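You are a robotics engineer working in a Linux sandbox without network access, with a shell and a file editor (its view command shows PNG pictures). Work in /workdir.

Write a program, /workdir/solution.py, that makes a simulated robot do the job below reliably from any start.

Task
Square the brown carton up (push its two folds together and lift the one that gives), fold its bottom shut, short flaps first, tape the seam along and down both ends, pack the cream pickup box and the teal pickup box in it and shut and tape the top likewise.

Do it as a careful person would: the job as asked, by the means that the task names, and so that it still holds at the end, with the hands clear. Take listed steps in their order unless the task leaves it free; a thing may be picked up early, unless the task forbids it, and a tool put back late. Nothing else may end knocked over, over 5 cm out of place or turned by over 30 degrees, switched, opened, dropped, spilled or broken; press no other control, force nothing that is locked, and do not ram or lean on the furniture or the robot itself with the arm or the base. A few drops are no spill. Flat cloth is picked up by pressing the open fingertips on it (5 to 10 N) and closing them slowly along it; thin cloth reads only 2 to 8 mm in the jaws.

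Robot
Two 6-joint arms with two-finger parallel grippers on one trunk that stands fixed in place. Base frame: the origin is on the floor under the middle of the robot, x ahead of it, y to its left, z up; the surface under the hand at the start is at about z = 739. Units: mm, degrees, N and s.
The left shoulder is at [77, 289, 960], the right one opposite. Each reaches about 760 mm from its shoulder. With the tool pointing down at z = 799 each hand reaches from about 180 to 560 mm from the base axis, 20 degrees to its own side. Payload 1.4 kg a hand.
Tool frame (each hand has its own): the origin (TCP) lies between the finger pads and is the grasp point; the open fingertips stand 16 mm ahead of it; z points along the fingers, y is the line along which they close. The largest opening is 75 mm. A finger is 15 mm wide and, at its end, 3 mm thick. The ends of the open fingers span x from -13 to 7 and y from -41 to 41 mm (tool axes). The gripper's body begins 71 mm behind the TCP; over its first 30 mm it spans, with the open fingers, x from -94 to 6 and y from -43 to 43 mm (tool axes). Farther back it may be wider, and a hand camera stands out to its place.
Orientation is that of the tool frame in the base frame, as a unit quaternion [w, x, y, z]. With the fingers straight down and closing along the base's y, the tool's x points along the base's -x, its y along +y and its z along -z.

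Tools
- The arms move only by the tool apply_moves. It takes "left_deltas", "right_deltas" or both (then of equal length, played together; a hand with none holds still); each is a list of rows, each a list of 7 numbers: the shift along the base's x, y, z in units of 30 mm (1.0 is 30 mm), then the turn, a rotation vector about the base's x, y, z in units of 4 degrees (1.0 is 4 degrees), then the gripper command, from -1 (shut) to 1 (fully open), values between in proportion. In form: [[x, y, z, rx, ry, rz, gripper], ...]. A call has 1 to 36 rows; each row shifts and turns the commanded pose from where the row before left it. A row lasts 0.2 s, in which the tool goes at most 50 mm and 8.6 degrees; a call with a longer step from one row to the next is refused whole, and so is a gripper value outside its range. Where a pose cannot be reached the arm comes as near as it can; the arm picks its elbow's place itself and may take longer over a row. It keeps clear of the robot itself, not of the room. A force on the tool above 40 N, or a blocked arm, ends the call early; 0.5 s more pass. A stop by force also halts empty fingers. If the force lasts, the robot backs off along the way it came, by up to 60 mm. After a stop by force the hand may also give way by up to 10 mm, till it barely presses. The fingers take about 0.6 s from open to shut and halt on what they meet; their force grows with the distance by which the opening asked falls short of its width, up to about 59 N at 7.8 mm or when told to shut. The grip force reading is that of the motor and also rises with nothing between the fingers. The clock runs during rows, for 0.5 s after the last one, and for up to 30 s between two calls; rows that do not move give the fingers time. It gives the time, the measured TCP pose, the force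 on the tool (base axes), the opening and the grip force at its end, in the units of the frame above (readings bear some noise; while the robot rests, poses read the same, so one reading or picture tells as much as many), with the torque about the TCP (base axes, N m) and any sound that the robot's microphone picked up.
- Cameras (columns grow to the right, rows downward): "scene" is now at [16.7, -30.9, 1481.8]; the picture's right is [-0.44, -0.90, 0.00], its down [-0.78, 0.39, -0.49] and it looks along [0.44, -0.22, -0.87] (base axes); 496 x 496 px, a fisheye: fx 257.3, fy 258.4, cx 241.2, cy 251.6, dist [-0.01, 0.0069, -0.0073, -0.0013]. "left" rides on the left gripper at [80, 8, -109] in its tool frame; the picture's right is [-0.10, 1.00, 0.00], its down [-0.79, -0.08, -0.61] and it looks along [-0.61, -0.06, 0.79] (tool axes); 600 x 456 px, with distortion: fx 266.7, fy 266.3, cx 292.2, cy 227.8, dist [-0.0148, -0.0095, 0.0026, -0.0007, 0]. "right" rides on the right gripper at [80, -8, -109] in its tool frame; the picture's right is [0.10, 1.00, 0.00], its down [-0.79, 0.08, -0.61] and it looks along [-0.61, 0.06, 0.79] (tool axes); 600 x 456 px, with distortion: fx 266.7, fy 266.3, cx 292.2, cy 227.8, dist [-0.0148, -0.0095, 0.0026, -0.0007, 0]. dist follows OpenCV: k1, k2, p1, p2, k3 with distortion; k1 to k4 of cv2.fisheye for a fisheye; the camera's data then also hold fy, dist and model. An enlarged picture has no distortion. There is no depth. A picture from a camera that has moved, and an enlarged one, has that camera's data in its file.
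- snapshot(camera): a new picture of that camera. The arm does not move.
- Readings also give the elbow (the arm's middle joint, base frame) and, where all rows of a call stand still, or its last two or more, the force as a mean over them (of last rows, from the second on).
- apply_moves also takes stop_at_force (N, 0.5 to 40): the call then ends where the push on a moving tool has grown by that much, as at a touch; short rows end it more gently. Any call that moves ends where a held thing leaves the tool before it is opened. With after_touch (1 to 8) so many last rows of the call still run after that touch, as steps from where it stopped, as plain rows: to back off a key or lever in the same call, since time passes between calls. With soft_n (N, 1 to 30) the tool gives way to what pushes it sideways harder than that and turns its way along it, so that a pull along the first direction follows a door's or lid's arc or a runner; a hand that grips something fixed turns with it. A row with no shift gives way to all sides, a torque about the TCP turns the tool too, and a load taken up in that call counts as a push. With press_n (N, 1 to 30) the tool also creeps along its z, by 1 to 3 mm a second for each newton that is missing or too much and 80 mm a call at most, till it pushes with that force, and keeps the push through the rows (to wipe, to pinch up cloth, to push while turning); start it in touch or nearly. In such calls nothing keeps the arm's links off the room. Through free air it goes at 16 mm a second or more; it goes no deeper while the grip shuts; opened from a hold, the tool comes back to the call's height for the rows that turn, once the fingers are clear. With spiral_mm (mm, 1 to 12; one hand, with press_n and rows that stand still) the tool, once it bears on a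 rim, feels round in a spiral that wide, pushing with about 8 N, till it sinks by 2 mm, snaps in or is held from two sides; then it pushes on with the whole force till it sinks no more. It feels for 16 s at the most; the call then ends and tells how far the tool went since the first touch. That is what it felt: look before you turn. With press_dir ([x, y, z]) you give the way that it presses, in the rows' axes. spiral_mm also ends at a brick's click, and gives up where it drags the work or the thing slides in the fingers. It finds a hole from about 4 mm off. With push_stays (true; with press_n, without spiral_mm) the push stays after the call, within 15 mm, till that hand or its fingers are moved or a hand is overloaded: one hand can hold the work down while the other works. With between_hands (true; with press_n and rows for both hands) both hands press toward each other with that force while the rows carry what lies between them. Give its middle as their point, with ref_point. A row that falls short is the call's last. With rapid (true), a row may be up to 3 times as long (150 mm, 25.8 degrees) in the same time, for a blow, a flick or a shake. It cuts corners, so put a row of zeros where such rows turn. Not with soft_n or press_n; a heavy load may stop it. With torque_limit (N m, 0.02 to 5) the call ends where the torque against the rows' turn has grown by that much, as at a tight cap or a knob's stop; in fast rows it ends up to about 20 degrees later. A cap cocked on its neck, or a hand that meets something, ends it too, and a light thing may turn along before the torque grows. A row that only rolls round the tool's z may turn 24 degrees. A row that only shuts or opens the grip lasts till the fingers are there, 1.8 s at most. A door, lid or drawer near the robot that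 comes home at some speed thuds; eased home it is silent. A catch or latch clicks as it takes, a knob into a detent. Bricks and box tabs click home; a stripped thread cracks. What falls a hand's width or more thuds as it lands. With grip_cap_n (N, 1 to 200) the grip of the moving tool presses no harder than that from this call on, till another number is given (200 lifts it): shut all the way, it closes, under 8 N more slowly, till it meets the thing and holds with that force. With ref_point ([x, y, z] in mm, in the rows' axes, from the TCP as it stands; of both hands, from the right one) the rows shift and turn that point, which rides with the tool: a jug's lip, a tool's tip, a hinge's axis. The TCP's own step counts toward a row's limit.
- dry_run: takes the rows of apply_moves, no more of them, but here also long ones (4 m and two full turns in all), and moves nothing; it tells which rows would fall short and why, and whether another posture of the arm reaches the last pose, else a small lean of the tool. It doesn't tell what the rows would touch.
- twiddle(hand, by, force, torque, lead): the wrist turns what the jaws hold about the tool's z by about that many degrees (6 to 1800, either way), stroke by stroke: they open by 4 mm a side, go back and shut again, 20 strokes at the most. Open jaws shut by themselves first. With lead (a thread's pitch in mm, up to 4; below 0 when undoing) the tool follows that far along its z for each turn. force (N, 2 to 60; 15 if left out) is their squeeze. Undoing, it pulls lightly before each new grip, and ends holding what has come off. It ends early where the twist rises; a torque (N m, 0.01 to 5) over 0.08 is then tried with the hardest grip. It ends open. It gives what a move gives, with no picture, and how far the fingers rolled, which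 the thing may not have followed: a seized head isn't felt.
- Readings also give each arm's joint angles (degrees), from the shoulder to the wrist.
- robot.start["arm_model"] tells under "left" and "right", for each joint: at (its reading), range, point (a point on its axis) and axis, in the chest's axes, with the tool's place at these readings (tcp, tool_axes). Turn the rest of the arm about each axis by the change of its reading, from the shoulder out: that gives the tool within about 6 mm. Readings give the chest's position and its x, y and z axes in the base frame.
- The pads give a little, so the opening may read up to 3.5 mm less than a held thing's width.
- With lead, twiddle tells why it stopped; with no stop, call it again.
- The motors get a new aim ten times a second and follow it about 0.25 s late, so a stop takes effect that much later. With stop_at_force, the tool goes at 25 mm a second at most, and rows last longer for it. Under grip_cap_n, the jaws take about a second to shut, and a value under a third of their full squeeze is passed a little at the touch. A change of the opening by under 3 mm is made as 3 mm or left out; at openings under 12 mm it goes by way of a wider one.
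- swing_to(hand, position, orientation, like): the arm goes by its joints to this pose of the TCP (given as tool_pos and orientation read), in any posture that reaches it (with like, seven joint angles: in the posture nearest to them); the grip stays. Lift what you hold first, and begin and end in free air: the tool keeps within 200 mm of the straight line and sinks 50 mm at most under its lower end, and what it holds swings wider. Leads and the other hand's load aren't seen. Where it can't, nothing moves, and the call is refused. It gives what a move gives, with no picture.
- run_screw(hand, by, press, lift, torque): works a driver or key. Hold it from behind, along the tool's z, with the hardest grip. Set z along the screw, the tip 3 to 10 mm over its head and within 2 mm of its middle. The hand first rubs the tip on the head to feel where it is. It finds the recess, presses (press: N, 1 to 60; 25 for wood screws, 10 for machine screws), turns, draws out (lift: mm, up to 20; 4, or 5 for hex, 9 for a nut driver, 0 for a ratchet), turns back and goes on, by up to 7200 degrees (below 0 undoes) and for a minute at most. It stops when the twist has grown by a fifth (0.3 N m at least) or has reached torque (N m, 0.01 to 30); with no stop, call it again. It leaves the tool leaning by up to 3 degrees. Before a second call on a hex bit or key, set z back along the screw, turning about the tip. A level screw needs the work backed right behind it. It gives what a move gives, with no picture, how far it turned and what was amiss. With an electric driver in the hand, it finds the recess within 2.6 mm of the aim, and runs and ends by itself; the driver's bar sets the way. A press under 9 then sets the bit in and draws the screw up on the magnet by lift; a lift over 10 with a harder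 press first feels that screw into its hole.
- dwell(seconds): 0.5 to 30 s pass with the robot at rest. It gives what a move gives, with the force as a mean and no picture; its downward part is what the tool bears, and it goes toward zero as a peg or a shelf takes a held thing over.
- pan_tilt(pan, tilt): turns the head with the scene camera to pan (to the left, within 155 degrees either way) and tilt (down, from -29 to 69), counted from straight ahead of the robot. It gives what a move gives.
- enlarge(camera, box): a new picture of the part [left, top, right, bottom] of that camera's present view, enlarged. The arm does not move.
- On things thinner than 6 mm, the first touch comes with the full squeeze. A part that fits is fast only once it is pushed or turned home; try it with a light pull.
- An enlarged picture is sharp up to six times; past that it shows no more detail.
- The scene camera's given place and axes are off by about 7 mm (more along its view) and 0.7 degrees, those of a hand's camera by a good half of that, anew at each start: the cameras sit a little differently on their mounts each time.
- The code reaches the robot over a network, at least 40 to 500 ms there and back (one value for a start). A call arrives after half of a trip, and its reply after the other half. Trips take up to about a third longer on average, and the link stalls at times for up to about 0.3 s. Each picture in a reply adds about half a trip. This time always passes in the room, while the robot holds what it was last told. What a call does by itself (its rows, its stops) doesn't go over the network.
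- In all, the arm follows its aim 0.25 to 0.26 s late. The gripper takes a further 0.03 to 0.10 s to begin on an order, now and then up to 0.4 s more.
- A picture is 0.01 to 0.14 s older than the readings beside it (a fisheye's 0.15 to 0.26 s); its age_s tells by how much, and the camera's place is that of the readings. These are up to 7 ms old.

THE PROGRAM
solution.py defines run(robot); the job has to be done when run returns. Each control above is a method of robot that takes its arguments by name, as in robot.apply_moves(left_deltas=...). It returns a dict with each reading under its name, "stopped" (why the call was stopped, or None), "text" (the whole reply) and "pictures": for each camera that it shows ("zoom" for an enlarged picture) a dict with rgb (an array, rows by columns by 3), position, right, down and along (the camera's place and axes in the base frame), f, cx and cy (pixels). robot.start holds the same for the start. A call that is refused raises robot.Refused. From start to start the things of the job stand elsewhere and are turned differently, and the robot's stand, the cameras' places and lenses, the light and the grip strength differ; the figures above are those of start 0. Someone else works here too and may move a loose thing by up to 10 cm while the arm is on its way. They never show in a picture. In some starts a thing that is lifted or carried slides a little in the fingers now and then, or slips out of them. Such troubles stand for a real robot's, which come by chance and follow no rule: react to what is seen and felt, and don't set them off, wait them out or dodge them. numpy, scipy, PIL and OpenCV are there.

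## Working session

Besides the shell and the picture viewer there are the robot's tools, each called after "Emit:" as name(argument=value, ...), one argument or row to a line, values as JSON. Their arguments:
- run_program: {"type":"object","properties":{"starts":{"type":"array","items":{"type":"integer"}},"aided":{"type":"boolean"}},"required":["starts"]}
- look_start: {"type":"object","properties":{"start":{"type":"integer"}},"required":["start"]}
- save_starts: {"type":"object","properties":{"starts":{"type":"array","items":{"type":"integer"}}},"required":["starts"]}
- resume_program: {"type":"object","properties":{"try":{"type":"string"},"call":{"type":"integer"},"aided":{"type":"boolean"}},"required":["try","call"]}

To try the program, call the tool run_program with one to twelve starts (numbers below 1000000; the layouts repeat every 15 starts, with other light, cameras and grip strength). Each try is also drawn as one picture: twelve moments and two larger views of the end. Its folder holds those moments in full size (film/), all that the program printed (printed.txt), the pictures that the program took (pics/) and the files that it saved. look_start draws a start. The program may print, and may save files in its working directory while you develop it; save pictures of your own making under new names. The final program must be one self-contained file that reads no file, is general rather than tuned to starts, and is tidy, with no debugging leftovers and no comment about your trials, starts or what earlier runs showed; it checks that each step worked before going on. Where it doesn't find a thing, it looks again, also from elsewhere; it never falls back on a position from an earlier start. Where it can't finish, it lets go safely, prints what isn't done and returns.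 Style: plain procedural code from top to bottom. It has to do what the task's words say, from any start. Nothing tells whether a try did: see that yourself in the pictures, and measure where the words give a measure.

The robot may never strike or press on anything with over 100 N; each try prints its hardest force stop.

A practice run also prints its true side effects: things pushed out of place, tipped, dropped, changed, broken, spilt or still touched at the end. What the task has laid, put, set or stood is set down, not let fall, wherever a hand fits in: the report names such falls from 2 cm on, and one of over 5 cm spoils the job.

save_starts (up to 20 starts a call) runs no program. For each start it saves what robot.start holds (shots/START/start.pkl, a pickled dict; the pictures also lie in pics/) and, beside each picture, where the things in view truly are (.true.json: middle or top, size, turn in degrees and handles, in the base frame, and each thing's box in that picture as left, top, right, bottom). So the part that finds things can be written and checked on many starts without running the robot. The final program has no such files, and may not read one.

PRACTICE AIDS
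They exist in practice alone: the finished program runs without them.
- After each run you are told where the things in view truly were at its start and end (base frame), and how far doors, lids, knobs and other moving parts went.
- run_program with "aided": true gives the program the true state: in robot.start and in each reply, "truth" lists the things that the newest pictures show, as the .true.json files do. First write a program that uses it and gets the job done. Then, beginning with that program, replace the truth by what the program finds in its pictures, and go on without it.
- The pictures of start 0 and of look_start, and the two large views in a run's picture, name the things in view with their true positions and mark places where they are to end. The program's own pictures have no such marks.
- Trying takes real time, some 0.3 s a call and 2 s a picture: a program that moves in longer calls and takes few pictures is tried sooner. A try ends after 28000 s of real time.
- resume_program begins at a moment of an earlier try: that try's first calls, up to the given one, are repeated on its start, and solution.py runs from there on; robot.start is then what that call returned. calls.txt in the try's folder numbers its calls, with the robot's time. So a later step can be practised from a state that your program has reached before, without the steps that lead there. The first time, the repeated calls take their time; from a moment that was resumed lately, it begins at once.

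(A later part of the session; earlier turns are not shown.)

```bash
cd /workdir; ls; ls dev; ls runs | tail -20; wc -l src/*.py
```

```text
__pycache__
dev
m.png
pics
runs
shots
solution.py
src
src_073
src_083
src_093
src_096
start0
summ.py
F.pkl
L.sh
R7.pkl
S.sh
_e.py
_res.py
ba0.py
ba1.py
ba2.py
ba3.py
ba4.py
ba5.py
ba6.py
ba7.py
cam.py
cl.sh
crop.py
dbg.py
dg.py
dry.py
e.py
e1.py
e2.py
e3.py
e4.py
e5.py
e6.py
e7.py
e8.py
e9.py
ed.py
f1.py
f10.py
f11.py
f12.py
f13.py
f14.py
f15.py
f16.py
f17.py
f18.py
f19.py
f2.py
f20.py
f3.py
f4.py
f5.py
f6.py
f7.py
f8.py
f9.py
fake.py
fake2.py
fall.py
fl.py
fs.py
g0.py
gen.py
gt.py
gun.py
hm.py
ika.py
kin.py
last.sh
lf.py
lg.py
lg2.py
lg3.py
lib0.py
lint.py
ln.sh
longflaps.py
m2.py
m3.py
mk.sh
mk2.sh
mont.py
ob.py
off.py
off2.py
ov.py
pk.py
pk2.py
q1.py
q10.py
q11.py
q12.py
q2.py
q3.py
q4.py
q5.py
q6.py
q7.py
q8.py
q9.py
res.py
res2.py
scan.py
scan2.py
scan3.py
shortflaps.py
sq.py
standup.py
sv.py
sw.py
sw2.py
t1.py
t10.py
t2.py
t3.py
t4.py
t4b.py
t5.py
t6.py
t7.py
t8.py
t9.py
tp.py
tp2.py
tq.py
vz.py
z.py
093_start100
094_start15
094_start16
094_start17
094_start18
094_start19
094_start20
094_start21
094_start22
094_start23
094_start24
095_start19
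096_start25
096_start26
096_start27
096_start28
096_start29
096_start34
096_start36
096_start38
  330 src/a_arm.py
  173 src/b_cam.py
  119 src/c_fit.py
  262 src/d_see.py
  317 src/e_take.py
  109 src/f_square.py
  219 src/g_fold.py
  179 src/h_tape.py
  111 src/i_pack.py
   50 src/j_run.py
 1869 total
```

```bash
cd /workdir; cat src/e_take.py
```

```text
# ---------------------------------------------------------------- taking and putting down the boxes and the gun

# A thing's model, the hand for it, the jaws' opening round it and their squeeze.
HANDLING = {"gun": (lying_gun, "left", 52, 200), **dict.fromkeys(BOXES, (pickup_box, "right", 75, 12))}
FOR_ROLLING = 345, 400, -10    # the x, y and yaw at which the left hand can roll the gun over


def raised(waypoint, height, opening=None):
    return waypoint[0] + Z * height, waypoint[1], opening, NO_PUSH


def box_grasp(values, tilt=PACKING_TILT):
    """Across the box, with the camera toward the end that suits the right arm."""
    radial = azimuth(from_shoulder("right", values))
    return aim(values[:3] + Z * (values[6] - 3), leaning(heading(radial + wrap(values[3] - radial, 180)), tilt), at=TCP)


def gun_grasp(values, tilt=-15):
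    """On the handle, leaning away from the roll. With a tilt below 0, as for taping, the camera is toward the roll."""
    place, axes = gun_frame(values)
    spot = place + axes[:, 0] * (48 if tilt < 0 else min(35, 7 + tilt))
    return aim([*spot[:2], max(spot[2], values[2] + GUN_HEIGHT) - 8], leaning(np.sign(tilt) * heading(values[3]), tilt), at=TCP)


def grasp_on(name, values, *tilt):
    return (gun_grasp if name == "gun" else box_grasp)(values, *tilt)


def ease(name, values, *tilt):
    """How easily a thing that lies so can be taken; below 0 it cannot."""
    return leeway(HANDLING[name][1], [raised(grasp_on(name, values, *tilt), height) for height in (0, 100)])


def see_thing(name, hand=None):
    return measure(name, HANDLING[name][0], [5, 5, 1.5 if hand else 0, 3, 0, 0, 0][:len(things[name])], hand)


def gun_load(place, axes, tool_place=TCP, tool_axes=np.eye(3)):
    return GUN_WEIGHT, (place + axes @ GUN_MASS_AT - tool_place) @ tool_axes


def take(name, *tilt):
    """Grips a thing on the table, after a last look from close by."""
    _, hand, opening, squeeze = HANDLING[name]
    for _ in range(6):
        before = things[name]
        if ease(name, before, *tilt) < -8:
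            raise Disturbed("the %s is out of reach" % name)
        fly(**{hand: raised(grasp_on(name, before, *tilt), 85, opening)})
        values = see_thing(name, hand)
        grasp = grasp_on(name, values, *tilt)
        if norm(where(hand)[0] - raised(grasp, 85)[0]) > 20 or norm(turn_of(where(hand)[1] @ grasp[1].T)) > 12:
            continue
        move(**{hand: [raised(grasp, 45), raised(grasp, 14)]}, speed=70)
        move(**{hand: grasp}, speed=20)
        if where(hand)[0][2] < grasp[0][2] + 5:
            move(**{hand: [shifted(hand, opening=0)] * 8}, grip_cap_n=squeeze)
            if abs(gap(hand) - (25 if name == "gun" else values[5])) < 8:
                arms[hand].update(holds=(name, grasp), load=gun_load(*gun_frame(values), *grasp[:2]) if name == "gun" else (BOX_WEIGHT, TCP))
                return
        move(**{hand: [shifted(hand, opening=opening)] * 3 + [raised(grasp, 85)]})
    raise Disturbed("the %s could not be gripped" % name)


def let_go(hand, place):
    """Lowers what a hand holds till it stands, and draws the open hand up."""
    opening = HANDLING[arms[hand]["holds"][0]][2]
    move(**{hand: raised(place, 12)}, speed=90)
    move(**{hand: raised(place, 0)}, speed=30)
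    arms[hand].update(holds=None, load=NO_LOAD)
    move(**{hand: [raised(place, -1)] * 2 + [raised(place, -1, opening)] * 4})
    move(**{hand: raised(place, 85)}, grip_cap_n=200)


def back_out(retreat=40):
    """Takes the hands off the carton, sets down what they hold where it was taken, and parks them."""
    for hand in [hand for hand in HANDS if norm(where(hand)[0] - posture(hand, PARK)[0]) > 40]:
        opening = gap(hand) + 25 if gap(hand) > 1 and not arms[hand]["holds"] and not arms[hand]["goal"][2] else None
        back = -retreat * where(hand)[1][:, 2]
        move(**{hand: [shifted(hand, opening=opening)] * 3 + [shifted(hand, back + Z * up) for up in (10, 130)]}, speed=70)
    park(*[hand for hand in HANDS if not arms[hand]["holds"]])
    for hand in [hand for hand in HANDS if arms[hand]["holds"]]:
        fly(**{hand: raised(arms[hand]["holds"][1], 170)})
        let_go(hand, arms[hand]["holds"][1])
        park(hand)


def attempt(step, *arguments):
    """Returns whether a step ran undisturbed. If it did not, the hands have made way for a new look."""
    try:
        step(*arguments)
        return True
    except Disturbed:
        try:
            back_out()
        except Disturbed:
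            back_out(0)
        return False


def lies_at(name, goal):
    now, due = (corners(HANDLING[name][0](values)).mean(0) for values in (things[name], goal))
    turned = wrap(things[name][3:5] - goal[3:5]) if name == "gun" else wrap(things[name][3:4] - goal[3], 180)
    return norm(now - due) < 20 and norm(turned) < 8


def best_tilt(name, goal):
    """How easily a thing can be carried to a goal, and the hand's tilt for that."""
    tilts = (-15, -5, 28, 40, 15) if name == "gun" else (0, 8, -8, 16, -16, 24, 32, 40)
    return max(((min(10, ease(name, things[name], tilt), ease(name, goal, tilt)), tilt) for tilt in tilts), key=lambda option: option[0])


def carry(name, goal):
    tilt = best_tilt(name, goal)[1]
    hand, height, place = HANDLING[name][1], 15 if name == "gun" else 45, grasp_on(name, goal, tilt)
    take(name, tilt)
    move(**{hand: [shifted(hand, Z * height), raised(place, height)]}, speed=90)
    let_go(hand, place)
    things[name] = goal
    see_thing(name, hand)
    park(hand)


def roll_gun(angle):
    """Rolls the gun about its handle till it tips, and lets it settle."""
    take("gun", 15)
    values, (p, axes, _, _), path = things["gun"], arms["left"]["goal"], []
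    place, gun_axes = gun_frame(values)
    for part in np.linspace(0, angle, 5):
        new_place, new_axes = gun_frame(values + [0, 0, 0, 0, part])
        path.append(aim(new_place + new_axes @ gun_axes.T @ (p - place) + Z * 2, new_axes @ gun_axes.T @ axes, at=TCP))
    move(left=path, speed=60)
    arms["left"].update(holds=None, load=NO_LOAD)
    fallen.add("gun")
    back = -70 * path[-1][1][:, 2]
    move(left=[shifted("left", opening=46)] * 3 + [shifted("left", back), shifted("left", back + Z * 130)], speed=60)
    park("left")


def swing_gun(angle):
    """Pushes the gun's handle round its roll with the fingertips."""
    values, away = things["gun"], from_shoulder("left", things["gun"])
    fingers = leaning(unit(away), np.interp(norm(away), [400, 700], [0, 55]))[:, 2]

    def beside(side, share, off, up):
        there = swung(values, share * angle)
        return aim(there[:3] + heading(there[3] + 90) * np.sign(angle) * off + Z * up, frame(fingers, np.cross(away, Z) * side), 0)

    steps = [(0, 35, 110), (0, 35, 18), (0, 14, 18), (0.5, 14, 18), (1, 14, 18), (1, 35, 18), (1, 35, 110)]
    path = max(([beside(side, *step) for step in steps] for side in (1, -1)), key=lambda option: leeway("left", option))
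    fly(left=path[0])
    move(left=path, speed=60)
    things["gun"] = swung(values, angle)
    park("left")


def move_toward(name, goal, least_ease):
    """One step toward having a thing at its goal. The gun is first turned to where it can be gripped, and right side up."""
    if name == "gun" and things[name][4]:
        goal = np.r_[on_table(FOR_ROLLING), FOR_ROLLING[2], things[name][4]]
    twist = wrap(goal[3] - things[name][3])
    if lies_at(name, goal):
        roll_gun(76 if things[name][4] == 180 else 45)
    elif name == "gun" and best_tilt(name, goal)[0] < least_ease and abs(twist) > 10:
        swing_gun(np.clip(twist, -45, 45))
    else:
        carry(name, goal)


def shift_thing(name, goal):
    """Brings a thing to another place on the table, unless it is there."""
    setbacks = 0
    for _ in range(12):
        if lies_at(name, goal):
            return
        setbacks += not attempt(move_toward, name, goal, 4 * setbacks - 3)
        see_thing(name)
    raise Failed("the %s could not be put in its place" % name)


# ---------------------------------------------------------------- making room

def bare_table(pic, own):
    """The part of a picture that shows bare table, going by the colour round the part `own`."""
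    mix = np.array([[0.1, 0.1, 0.1], [1, -1, 0], [0, 1, -1]]).T
    fine, coarse = (np.log(rgb + 15.0) @ mix for rgb in (cv2.GaussianBlur(pic["rgb"], (0, 0), 1.2), cv2.medianBlur(pic["rgb"], 25)))
    usual = np.median(coarse[(cv2.dilate(own.astype(np.uint8), np.ones((41, 41))) > 0) & ~own], 0)
    return (norm(fine - coarse) < 0.08) & (norm(coarse - usual) < 0.16) | own


def free_place(name, needed):
    """A near place for a thing that is bare, outside the needed areas and easy to reach; where it lies, if that will do."""
    values = see_thing(name)
    body, middle = corners(HANDLING[name][0](values)), values[:3]
    foot, pic = body * [1, 1, 0] + Z * values[2], from_above(middle, 340)
    taken = np.any([outline(pic, corners(area[None]) * [1, 1, 0] + Z * values[2], 0) for area in needed], 0)
    if ease(name, values) > 5 and (taken & outline(pic, foot, 0)).sum() < 150:
        return values
    covered, elbow_room = ~bare_table(pic, outline(pic, np.r_[body, foot], 12)), outline(pic, middle[None], 52)
    shifts = sheet(np.array([340, 340, 0]), -Y * 340 / 56, -X * 340 / 56, 112, 112)
    options = []
    for twist in range(-100, 101, 5):
        shape = outline(pic, (foot - middle) @ turn(twist * Z).T + middle, 10)
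        overlap = sum(weight * cv2.filter2D(np.float32(mask), -1, np.float32(part))[::5, ::5]
                      for weight, mask, part in ((0.3, taken, shape), (2, covered, shape | elbow_room)))
        costs = norm(shifts) + abs(twist) + overlap
        options += [(cost, *shift, twist) for cost, shift in zip(costs[costs < 1500], shifts[costs < 1500])]
    least, best = np.inf, None
    for cost, *shift, twist in sorted(options):
        if cost > least:
            break
        goal = np.r_[on_table(middle + shift), values[3] + twist, values[4:]]
        cost += np.interp(ease(name, goal), [2, 6, 12], [500, 120, 0], left=np.inf)
        if cost < least:
            least, best = cost, goal
    if best is None:
        raise Failed("there is no room to put the %s aside" % name)
    return best


def make_room(names, also_needed=()):
    """Moves things out of the carton's and the hands' way, to where they can be taken for packing or taping."""
    needed = [block([world["middle"], 43, 0], np.eye(3), (200, 514, 1)), block(work_place(18) - X * 15, np.eye(3), (270, 464, 1))]
    for name in sorted(names, key=lambda name: -abs(things[name][1])):
        shift_thing(name, free_place(name, [*needed, *also_needed]))


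def work_place(y):
    return on_table([min(world["middle"], 375), y])


def flat_middle(values):
    return values[:3] + heading(values[3]) * WIDTH / 2


def next_slide(values):
    """The flat carton's values along its next slide toward the place for squaring, and the line across which it is held."""
    rest = wrap(-90 - values[3])
    lines = [line for line in (0, 180, 90, -90) if abs(wrap(line - rest)) < 56]
    twist, line = max(((np.clip(rest, -48 - wrap(line - rest), 48 - wrap(line - rest)), line) for line in lines),
                      key=lambda option: option[0] * rest)
    way = (on_table([world["middle"], -22]) - flat_middle(values)) * (1 if twist == rest else 0.5)
    return [np.r_[flat_middle(values) + s * way - heading(values[3] + s * twist) * WIDTH / 2, values[3] + s * twist, values[4]]
            for s in np.linspace(0, 1, 7)], line


def slide_grip(values, line, out=0, up=0, squeeze=0):
    """Both hands' fingertips at opposite edges of the flat carton."""
    across, half = heading(values[3] + line), (LENGTH + WIDTH) / 2 if line % 180 == 0 else LONG_HINGE + FLAP
    grip = []
    for hand, side in SIDE.items():
        edge = on_table(flat_middle(values) - side * across * half)
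        if side * cos(line) < -0.5:
            edge = edge + WIDTH * (heading(values[3]) * (cos(values[4]) - 1) + Z * max(0, sin(values[4] - 6)))
        away = from_shoulder(hand, edge)
        axes = frame(leaning(unit(away), np.interp(norm(away), [420, 580], [0, 40]))[:, 2], side * (Y - across))
        grip.append(aim(edge - side * across * out + Z * (up + axes[2] @ (HEEL - lowest(axes))), axes, 0, side * across * squeeze, HEEL))
    return grip


def swept_areas(values):
    """What the flat carton and the fingertips pass over on the way to the place for squaring."""
    areas = []
    for _ in range(4):
        path, line = next_slide(values)
        areas += [block(flat_middle(step), turn(step[3] * Z), (360, 253, 1)) for step in path]
        areas += [block(tip[0], np.eye(3), (50, 50, 1)) for step in path[::6] for tip in slide_grip(step, line, 20)]
        values = path[-1]
    return areas


def off_middle(values):
    """How far the lying carton is from the place for squaring; up to 1 will do."""
    return max(abs(wrap(values[3] + 90)) / 7, norm(flat_middle(values)[:2] - [world["middle"], -15]) / 22)


def touch_table(pair):
    """Lowers both hands' fingertips to waypoints on the table till it stops them, and corrects their heights by that."""
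    move_both([[raised(waypoint, 10) for waypoint in pair]], speed=80)
    going = {hand: (waypoint, where(hand)[0][2] - 10) for hand, waypoint in zip(HANDS, pair)}
    if any(level > waypoint[0][2] + 10 for waypoint, level in going.values()):
        raise Disturbed("something lies under the fingertips")
    for height in range(6, -13, -3):
        move(**{hand: raised(waypoint, height) for hand, (waypoint, _) in going.items()}, speed=12)
        for hand in [hand for hand, (_, level) in going.items() if where(hand)[0][2] - level > height + 3.5]:
            arm, tip = arms[hand], where(hand, lowest(where(hand)[1]))
            excess = np.clip(tip[2] - on_table(tip)[2], -7, 7)
            arm.update(stand=arm["stand"] - Z * excess, mount=arm["mount"] - [0, 0, excess, 0, 0, 0], goal=raised(arm["goal"], -excess, 0))
            del going[hand]
        if not going:
            return


def slide(values):
    path, line = next_slide(values)
    fly(**dict(zip(HANDS, slide_grip(values, line, 18, 75))))
    check_carton(lying_carton)
    touch_table(slide_grip(values, line, 18))
    move_both([slide_grip(values, line, *step) for step in ((18, 2), (0, 2, 3), (0, 1, 7))], speed=30)
    move_both([slide_grip(step, line, 0, 1, 7) for step in path[1:]], speed=50)
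    move_both([slide_grip(path[-1], line, *step) for step in ((0, 2, 2), (15, 8), (18, 75))], speed=100)
    things["carton"] = path[-1]


def slide_carton():
    """Slides the flat carton between the fingertips to the middle, with its folds to the left and right."""
    way_is_clear = False
    for _ in range(9):
        values = measure("carton", lying_carton, [8, 8, 0, 4, 0])
        if not way_is_clear:
            make_room(HANDLING, swept_areas(values))
        if off_middle(values) < 1:
            return
        way_is_clear = attempt(slide, values)
    raise Failed("the flat carton could not be slid to the middle")
```

```bash
cd /workdir; cat src/d_see.py src/j_run.py
```

```text
# ---------------------------------------------------------------- the things

TABLE = 739                                        # roughly; it is measured in the survey
LENGTH, WIDTH, BOARD, FLAP = 200, 140, 3.5, 71     # the carton, measured inside
LONG_HINGE, SHORT_HINGE, LEG = 45.5, 41.5, 116.5   # from the middle of the walls to the hinges and to the long flaps' edges
BOXES, BOX_WEIGHT, PACKING_TILT = ("cream box", "teal box"), 1.2, 12
PLAIN = {"carton": 0.32, "gun": 0.42, "cream box": 0.5, "teal box": 0.5}    # the share of its edges that shows in plain view


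def carton_blocks(middle, axes, corner, flaps):
    """The carton's walls and flaps. The flaps' angles run short, short, long, long, first at the upper end."""
    blocks, sides = [], (heading(corner), X)
    for i, (kind, sign) in enumerate(itertools.product((0, 1), (1, -1))):
        along, hinge, span = sides[kind], (SHORT_HINGE, LONG_HINGE)[kind], (WIDTH, LENGTH)[kind]
        out = np.cross(along, Z) * sign * (1, -1)[kind]
        wall = sides[1 - kind] * sign * (LENGTH, WIDTH)[kind] / 2 + out * BOARD / 2
        blocks.append([wall, along * span / 2, Z * hinge, out * BOARD / 2])
        for up, angle in ((Z, flaps[i]), (-Z, flaps[4 + i])):
            way, face = up * cos(angle) - out * sin(angle), out * cos(angle) + up * sin(angle)
            blocks.append([wall + up * hinge + way * FLAP / 2, along * (span / 2 - 3), way * FLAP / 2, face * BOARD / 2])
    return placed(np.array(blocks), middle, axes)


def lying_carton(values):
    """x, y, z: the table under the middle of the lower wall; yaw; the walls' angle."""
    axes = turn(values[3] * Z) @ turn(90 * X)
    middle = values[:3] + axes @ (Y * BOARD + heading(values[4]) * WIDTH / 2)
    return carton_blocks(middle, axes, values[4], open_flaps())


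def open_flaps():
    """The flaps' angles before the end that is next has been folded."""
    return np.repeat([0, 90 * world["taped ends"]], 4)


def standing_carton(values):
    """x, y, z: the middle of the walls; yaw; the walls' angle; the eight flaps' angles."""
    return carton_blocks(values[:3], turn(values[3] * Z), values[4], values[5:])


def pickup_box(values):
    """x, y, z: under its middle; yaw; length, width, height."""
    return block(values[:3] + Z * values[6] / 2, turn(values[3] * Z), values[4:])[None]


def leaflet(values):
    """x, y, z: the middle of its front's lower edge; yaw; how far it leans back."""
    axes = turn(values[3] * Z) @ turn(values[4] * Y)
    return block(values[:3] + axes[:, 2] * 152, axes, (1, 423, 304))[None]


def ring(middle, radius, count):
    return [block(middle + radius * heading(a), turn(a * Z), (0.4, 6.3 * radius / count, 0.4)) for a in np.arange(count) * 360 / count]


# The gun's frame lies in the middle of its handle: x toward the roller, y toward the roll, z up as it lies on its side.
ROLLER, HUB, GUN_HEIGHT, GUN_WEIGHT, GUN_MASS_AT = np.array([233, -33, 0]), np.array([127, 27, 0]), 29, 5.1, np.array([100, 15, -3])
GUN = np.array([block([1.5, 0, 0], np.eye(3), (129, 22, 30)), *ring(HUB + 25 * Z, 37, 12), *ring(HUB + 25 * Z, 53.5, 16),
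                *ring(ROLLER + 24 * Z, 11, 8)])
GUN_FROM_BELOW = GUN * [1, 1, -GUN_HEIGHT / 25]
GUN_HULL = corners(np.r_[GUN, GUN_FROM_BELOW])


def placed(blocks, middle, axes):
    return blocks @ axes.T + np.outer([1, 0, 0, 0], middle)


def gun_frame(values):
    slope = np.interp(values[4], range(0, 360, 90), [0, 6.5, 0, 21], period=360)
    axes = turn(values[3] * Z) @ turn(-slope * Y) @ turn(values[4] * X)
    return values[:3] - Z * (GUN_HULL @ axes[2]).min(), axes


def lying_gun(values):
    """x, y, z: the table under the middle of its handle; yaw; how far it is rolled about its handle."""
    place, axes = gun_frame(values)
    return placed(GUN if (world["wide"]["place"] - place) @ axes[:, 2] > 0 else GUN_FROM_BELOW, place, axes)


def swung(values, angle):
    """The gun's values after a turn about its roll."""
    to_hub = gun_frame(values)[1] @ HUB
    return np.r_[values[:3] + to_hub - turn(angle * Z) @ to_hub, wrap(values[3] + angle), values[4]]


def arm_blocks():
    """Rough blocks round the arms, for telling what they hide."""
    blocks = []
    for hand in HANDS:
        p, axes = where(hand)
        parts = [block([-44, 0, -86], np.eye(3), (100, 90, 36)), block([-44, 0, -150], np.eye(3), (64, 64, 100))]
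        parts += [block([x, side * (gap(hand) + y) / 2, z], np.eye(3), (length, y, 42))
                  for side in (-1, 1) for x, y, z, length in ((-14, 12, -5, 42), (-35, 26, -47, 76))]
        blocks += list(placed(np.array(parts), p, axes))
        joints = forward(hand, inverse(hand, p, axes)[0])[2]
        blocks += [block((a + b) / 2, frame(b - a, unit([1, 2, 3])), (70, 70, norm(b - a) + 50)) for a, b in zip(joints[1:3], joints[2:4])]
    return blocks


# ---------------------------------------------------------------- finding them

def on_table(place):
    """The point of the table's top under a place."""
    return np.array([place[0], place[1], world["table"] @ [place[0], place[1], 1]])


def colours(pic, points):
    return np.log(sample(pic["rgb"], project(pic, points)) + 15.0)


def right_way_round(values, pic):
    """The flat carton as given or turned end for end, whichever has its slits where the picture is dark."""
    def lightness(option):
        along, across = heading(option[3]), heading(option[3] + 90)
        slits = [sheet(option[:3] + along * 30 + across * side * 52 + Z * 10, along, across * side, 21, 55) for side in (-1, 1)]
        return sum(profile.min() - np.median(profile) for profile in (colours(pic, slit).mean((0, 2)) for slit in slits))

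    return min(values, np.r_[values[:3] + WIDTH * heading(values[3]), wrap(values[3] + 180), values[4:]], key=lightness)


def redness(values, pic):
    """How red the picture is where the gun's handle should lie."""
    (place, axes), across = gun_frame(values), heading(values[3] + 90)
    handle = sheet(place - axes[:, 0] * 56 - across * 10 + Z * 5, axes[:, 0] * 2, across * 2, 56, 11)
    return colours(pic, handle).mean((0, 1)) @ [1, -1, 0]


def by_its_handle(values, pic):
    """The gun turned about its roll so that its handle lies where the picture is reddest."""
    return max((swung(values, angle) for angle in range(360)), key=lambda option: redness(option, pic))


def box_colour(values, pic):
    along, across = heading(values[3]), heading(values[3] + 90)
    top = np.median(colours(pic, sheet(values[:3] - along * 42 - across * 20 + Z * values[6], along, across, 84, 40)), (0, 1))
    round_it = np.median(colours(pic, values[:3] + np.array([[85 * heading(a) for a in range(0, 360, 5)]])), (0, 1))
    red, _, blue = top - round_it
    return "teal box" if blue - red > 0.55 and red < 0 else "cream box" if blue > 0.12 and red > -0.05 else None


def find_boxes(pic, level):
    for _ in range(8):
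        box = search(pickup_box, np.array([440, -170, level, 0, 96, 52, 34.5]), 260, range(-90, 90, 6), [pic], 5)
        box, share = refine(pickup_box, box, [4, 4, 0, 3, 2, 1, 1], [pic], (5, 2, 0))
        if share > 0.35 and box_colour(box, pic):
            things.setdefault(box_colour(box, pic), box)
        if all(name in things for name in BOXES):
            return
        pic = without(pic, pickup_box(box))
    raise Failed("the two pickup boxes were not found")


def left_edge(pic, gun):
    """A point on the table's edge to the left of the gun, where a wall may stand, and the way out across it."""
    lines, first = [], np.array([430, max(480, corners(lying_gun(gun))[:, 1].max()), gun[2]])
    for slant in range(-14, 15):
        along, out = heading(slant), heading(slant + 90)
        shades = colours(pic, sheet(first - along * 150, out * 2, along * 5, 125, 60))
        steps = np.percentile(norm(shades[:, 4:] - shades[:, :-4]), 40, axis=0)
        lines += [(min(step, 0.4) + step / 50 - i / 1000, first + out * (2 * i + 4), out) for i, step in enumerate(steps) if step > 0.2]
    return max(lines, key=lambda line: line[0], default=(0, Y * 730, Y))[1:]


def survey(views):
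    """Finds the leaflet, the flat carton, the tape gun and the two boxes, and from them the table's top."""
    things.clear()
    stand = search(leaflet, np.array([620, 50, TABLE, 0, 30]), 220, range(-24, 25, 4), [from_above([850, 50, TABLE], 520)], 8)
    stand = things["leaflet"] = refine(leaflet, stand, [10, 10, 10, 3, 2], views[:2] + views[12:18])[0]
    pic = without(from_above([420, 60, TABLE], 400), leaflet(stand))
    flat = search(lying_carton, np.array([400, 100, TABLE, 0, 2]), 240, range(-180, 180, 4), [pic], 8)
    flat = right_way_round(refine(lying_carton, flat, [6, 6, 6, 3, 0], [pic])[0], pic)
    flat = things["carton"] = refine(lying_carton, flat, [6, 5, 8, 2, 0], views)[0]
    pic = without(from_above([420, 400, flat[2]], 360), leaflet(stand), lying_carton(flat))
    gun = search(lying_gun, np.array([380, 430, flat[2], 0, 0]), 240, range(-180, 180, 4), [pic], 8)
    things["gun"], share = refine(lying_gun, by_its_handle(gun, pic), [6, 6, 0, 3, 0], [pic])
    if share < 0.35:
        raise Failed("the tape gun was not found")
    world["wall"] = left_edge(pic, things["gun"])
    find_boxes(without(from_above([440, -170, flat[2]], 340), leaflet(stand), lying_carton(flat)), flat[2])
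    for name, model, sizes in [("gun", lying_gun, [0])] + [(name, pickup_box, [1, 1, 0.5]) for name in BOXES]:
        closer, share = refine(model, things[name], [3, 3, 4, 1, *sizes], views, (5, 2, 0))
        if share > 0.3:
            things[name] = closer
    feet = np.array([values[:3] for values in things.values() if abs(values[2] - flat[2]) < 9])
    world["table"] = np.linalg.lstsq(np.r_[feet * [1, 1, 0] + Z, [120 * X, 120 * Y]], np.r_[feet[:, 2], 0, 0], rcond=None)[0]
    for values in things.values():
        values[:3] = on_table(values)
    world["gun's place"] = things["gun"]
    world["middle"] = np.clip(stand[0] + stand[1] * np.tan(np.radians(stand[3])) - 190, 350, 410)


def sight(model, values, spread, hand=None, known=()):
    """Fits a model to a new picture, both where it is expected and wherever near by it may have been moved to."""
    points = corners(model(values))
    middle = points.mean(0)
    pic = from_above(middle, norm(points - middle).max() + 90, hand)
    stayed, share = refine(model, values, spread, [pic])
    moved = search(model, stayed, 130, values[3] + np.arange(-45, 46, 5), [without(pic, *known)])
    if norm(moved[:2] - stayed[:2]) > 6 or abs(moved[3] - stayed[3]) > 4:
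        moved, better = refine(model, np.r_[moved[:4], values[4:]], spread, [pic])
        if better > 1.15 * share:
            return moved, better, pic
    return stayed, share, pic


def seek(name, model, values, spread, hand=None):
    """Sights a thing where it is expected. If it has fallen or is not plainly there, searches the table for it, any side up."""
    known = [pickup_box(things[box]) for box in BOXES if box != name and name in BOXES]
    near = sight(model, values, spread, hand, known)
    if near[1] > PLAIN[name] and name not in fallen:
        return near
    middle = on_table([400, np.clip(values[1], -150, 300)])
    pic = without(from_above(middle, 440), leaflet(things["leaflet"]), *known)
    fits = [near]
    shapes = [values[4:], values[[4, 6, 5]]] if name in BOXES else range(0, 360, 90) if name == "gun" else [values[4:]]
    for shape in shapes:
        guess = search(model, np.r_[middle[:2], values[2:4], shape], 330, values[3] + np.arange(-90, 90, 6), [pic], 7)
        if name == "gun":
            guess = by_its_handle(guess, pic)
        if hand or norm((guess - near[0])[:7]) > 12:
            fits.append(sight(model, guess, spread, None, known))
    return max(fits, key=lambda fit: fit[1] * (min(0.6, redness(fit[0], fit[2])) if name == "gun" else 1))


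def measure(name, model, spread, hand=None):
    """Brings a thing's values up to date. If it is not seen, or might be the other box, the free hands make way and the head looks again."""
    for tries in range(4):
        values, share, pic = seek(name, model, things[name], spread, hand)
        in_doubt = name in BOXES and (name in fallen or norm((values - things[name])[:2]) > 15)
        if share > 0.8 * PLAIN[name] and (tries or not in_doubt):
            seen = BOXES[box_colour(values, pic) == BOXES[1]] if in_doubt else name
            things[seen] = values
            fallen.discard(seen)
            if seen == name:
                return values
        park(*[h for h in HANDS if not arms[h]["goal"][3].any() and not arms[h]["holds"]])
        hand = None
    raise Failed("the %s was lost from sight" % name)


def recognise(options):
    """Measures the carton as that one of several (model, values) which a new picture bears out best. Returns its index."""
    park(*HANDS)
    pic = from_above(on_table(things["carton"]) + Z * 70, 330)
    fits = []
    for model, values in options:
        found = search(model, values, 160, values[3] + np.arange(-36, 37, 6), [pic])
        fits.append(refine(model, found, ([6, 6, 0, 3, 6] + [6] * 8)[:len(values)], [pic]))
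    best = int(np.argmax([share for _, share in fits]))
    things["carton"] = fits[best][0]
    measure("carton", options[best][0], ([3, 3, 0, 1, 2] + [4] * 8)[:len(things["carton"])])
    return best


def check_carton(model):
    """Looks whether the hands still stand as they should to the carton that they are about to touch."""
    before, hands = things["carton"], where("right")[0]
    now = measure("carton", model, ([3, 3, 0, 1, 1] + [1] * 8)[:len(before)])
    if norm(now[:4] - before[:4]) + norm(where("right")[0] - hands) > 8:
        raise Disturbed("the carton has moved")


# ---------------------------------------------------------------- the job

def find_things():
    """Calibrates and surveys, and does both once more if something is missed."""
    try:
        survey(calibrate())
    except Failed:
        survey(calibrate())


def erect():
    slide_carton()
    stand_up()


def close_end():
    fold_short_flaps()
    shut_and_tape()


def pack_boxes():
    turn_over()
    world["boxes astray"] = False
    pack("cream box", -1, 18, 29)
    pack("teal box", 1, 14, 24)
    for _ in range(3):
        see_flaps(things["carton"][5:9], ())
        if not world["boxes astray"]:
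            return
        world["boxes astray"] = not attempt(settle_boxes)


def put_gun_back():
    see_thing("gun")
    shift_thing("gun", world["gun's place"])


def run(robot):
    set_up(robot)
    steps = [("finding the things", find_things), ("squaring the carton", erect), ("shutting and taping its bottom", close_end),
             ("packing the boxes", pack_boxes), ("shutting and taping its top", close_end), ("putting the tape gun back", put_gun_back)]
    for i, (_, step) in enumerate(steps):
        try:
            step()
        except (Failed, robot.Refused) as trouble:
            print("Stopped, because %s. Not done: %s." % (trouble, "; ".join(what for what, _ in steps[i:])))
            with contextlib.suppress(Failed, robot.Refused):
                attempt(back_out)
            return
    print("The carton is packed, and its bottom and top are shut and taped.")
```

```bash
cd /workdir/dev; cat S.sh; cat m3.py; cat off2.py; . S.sh; S 096_start26 150 260 | cut -c1-200 | tail -50
```

```text
S () 
{ 
    awk -v a=$2 -v b=$3 '{if(match($0,/t[0-9]+/))t=substr($0,RSTART+1,RLENGTH-1)+0} t>=a&&t<=b' ../runs/$1/lines.txt | grep -v "reach\|^R " | sed 's/ [blfr]bf=9[0-9]//g; s/standing_ /S /' | cut -c1-120
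}
exec(open('/workdir/dev/off2.py').read())
P=pics_of(sys.argv[1]); cols,w=int(sys.argv[2]),int(sys.argv[3]); o=[]
for i in map(int,sys.argv[4:]):
    p=P[i]; im=p['rgb'].copy(); f=p.get('fit') or (P[i+1].get('fit') if p['by'] in HANDS and i+1<len(P) else None)
    if f: draw(p,f[2],im)
    cv2.putText(im,'%d t%.0f %s'%(i%len(P),p['time'],p['by']),(3,18),0,.7,(255,255,0),2); o.append(im)
tile(o,cols,w)
import pickle,sys,glob,json,time
for f in sorted(glob.glob('/workdir/src/[a-y]_*.py')): exec(open(f).read())
np.set_printoptions(precision=1,suppress=True,linewidth=200)
class _R: start=pickle.load(open('/workdir/shots/7/start.pkl','rb'))
set_up(_R)
exec(open('/workdir/dev/vz.py').read())
t153 #20 pickup_bo 380 0 743 -2 97 53 34 0.69 
t171 #21 pickup_bo 356 -278 742 -32 97 53 34 0.64 
t174 #22 pickup_bo 355 -277 742 -32 97 53 34 0.48 
t174 #24 pickup_bo 626 -301 742 8 97 34 53 0.32 
> t174 slide 
t181 #25 lying_car 402 293 744 -89 3 0.42 
t199 #26 lying_car 423 9 743 -93 2 0.37 
> t199 slide 
t202 #27 lying_car 422 9 743 -94 3 0.39 
t218 #28 lying_car 414 45 743 -90 2 0.40 
t223 #30 lying_car 411 45 743 -90 0 0.40 
t223 #31 lying_gun 314 561 742 -24 0 0.56 
t223 #33 pickup_bo 355 -277 742 -32 97 53 34 0.32 
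t223 #35 pickup_bo 631 -303 742 9 97 34 53 0.29 
t235 #36 pickup_bo 355 -277 742 -32 97 53 34 0.32 
t235 #38 pickup_bo 626 -301 742 8 97 34 53 0.30 
t240 #39 pickup_bo 355 -277 742 -32 97 53 34 0.33 
t240 #41 pickup_bo 626 -301 742 8 97 34 53 0.32 
t245 #42 pickup_bo 355 -277 742 -32 97 53 34 0.33 
t245 #44 pickup_bo 631 -303 742 8 97 34 53 0.29 
Stopped, because the cream box was lost from sight. Not done: squaring the carton; shutting and taping its bottom; packi
!!! back_out t250 the cream box was lost from sight
  T   C [424  44 745] yaw -89.0 tilt 0
```

```bash
cd /workdir/dev; . S.sh; S 096_start26 0 153 | cut -c1-140 | tail -40; python3 m3.py 096_start26 3 420 22 24 33 35 26 28
```

```text
[675 240 743   0] [400 293 743 -88] [327 548 744  -9] [482 -67 742 -79] [379   0 743  -2] [  0.3   2.4 743. ] 410.0 (arr
t44 #7 lying_car 402 293 744 -89 2 0.42 
t44 #8 lying_gun 327 547 744 -9 0 0.55 
> t44 carry gun
t87 #10 lying_gun 332 545 740 -9 0 0.52 
t101 #11 lying_gun 315 557 742 -24 0 0.52 
t105 #12 lying_gun 314 561 742 -24 0 0.57 
t105 #13 pickup_bo 482 -67 743 -80 96 51 33 0.73 
> t105 carry teal box
t121 #15 pickup_bo 484 -66 744 -80 96 51 33 0.80 
t138 #16 pickup_bo 560 -218 743 -120 96 51 33 0.72 
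t141 #17 pickup_bo 555 -219 743 -119 96 51 33 0.73 
t141 #18 pickup_bo 379 -1 743 -2 97 53 34 0.64 
> t141 carry cream box
t153 #20 pickup_bo 380 0 743 -2 97 53 34 0.69 
```

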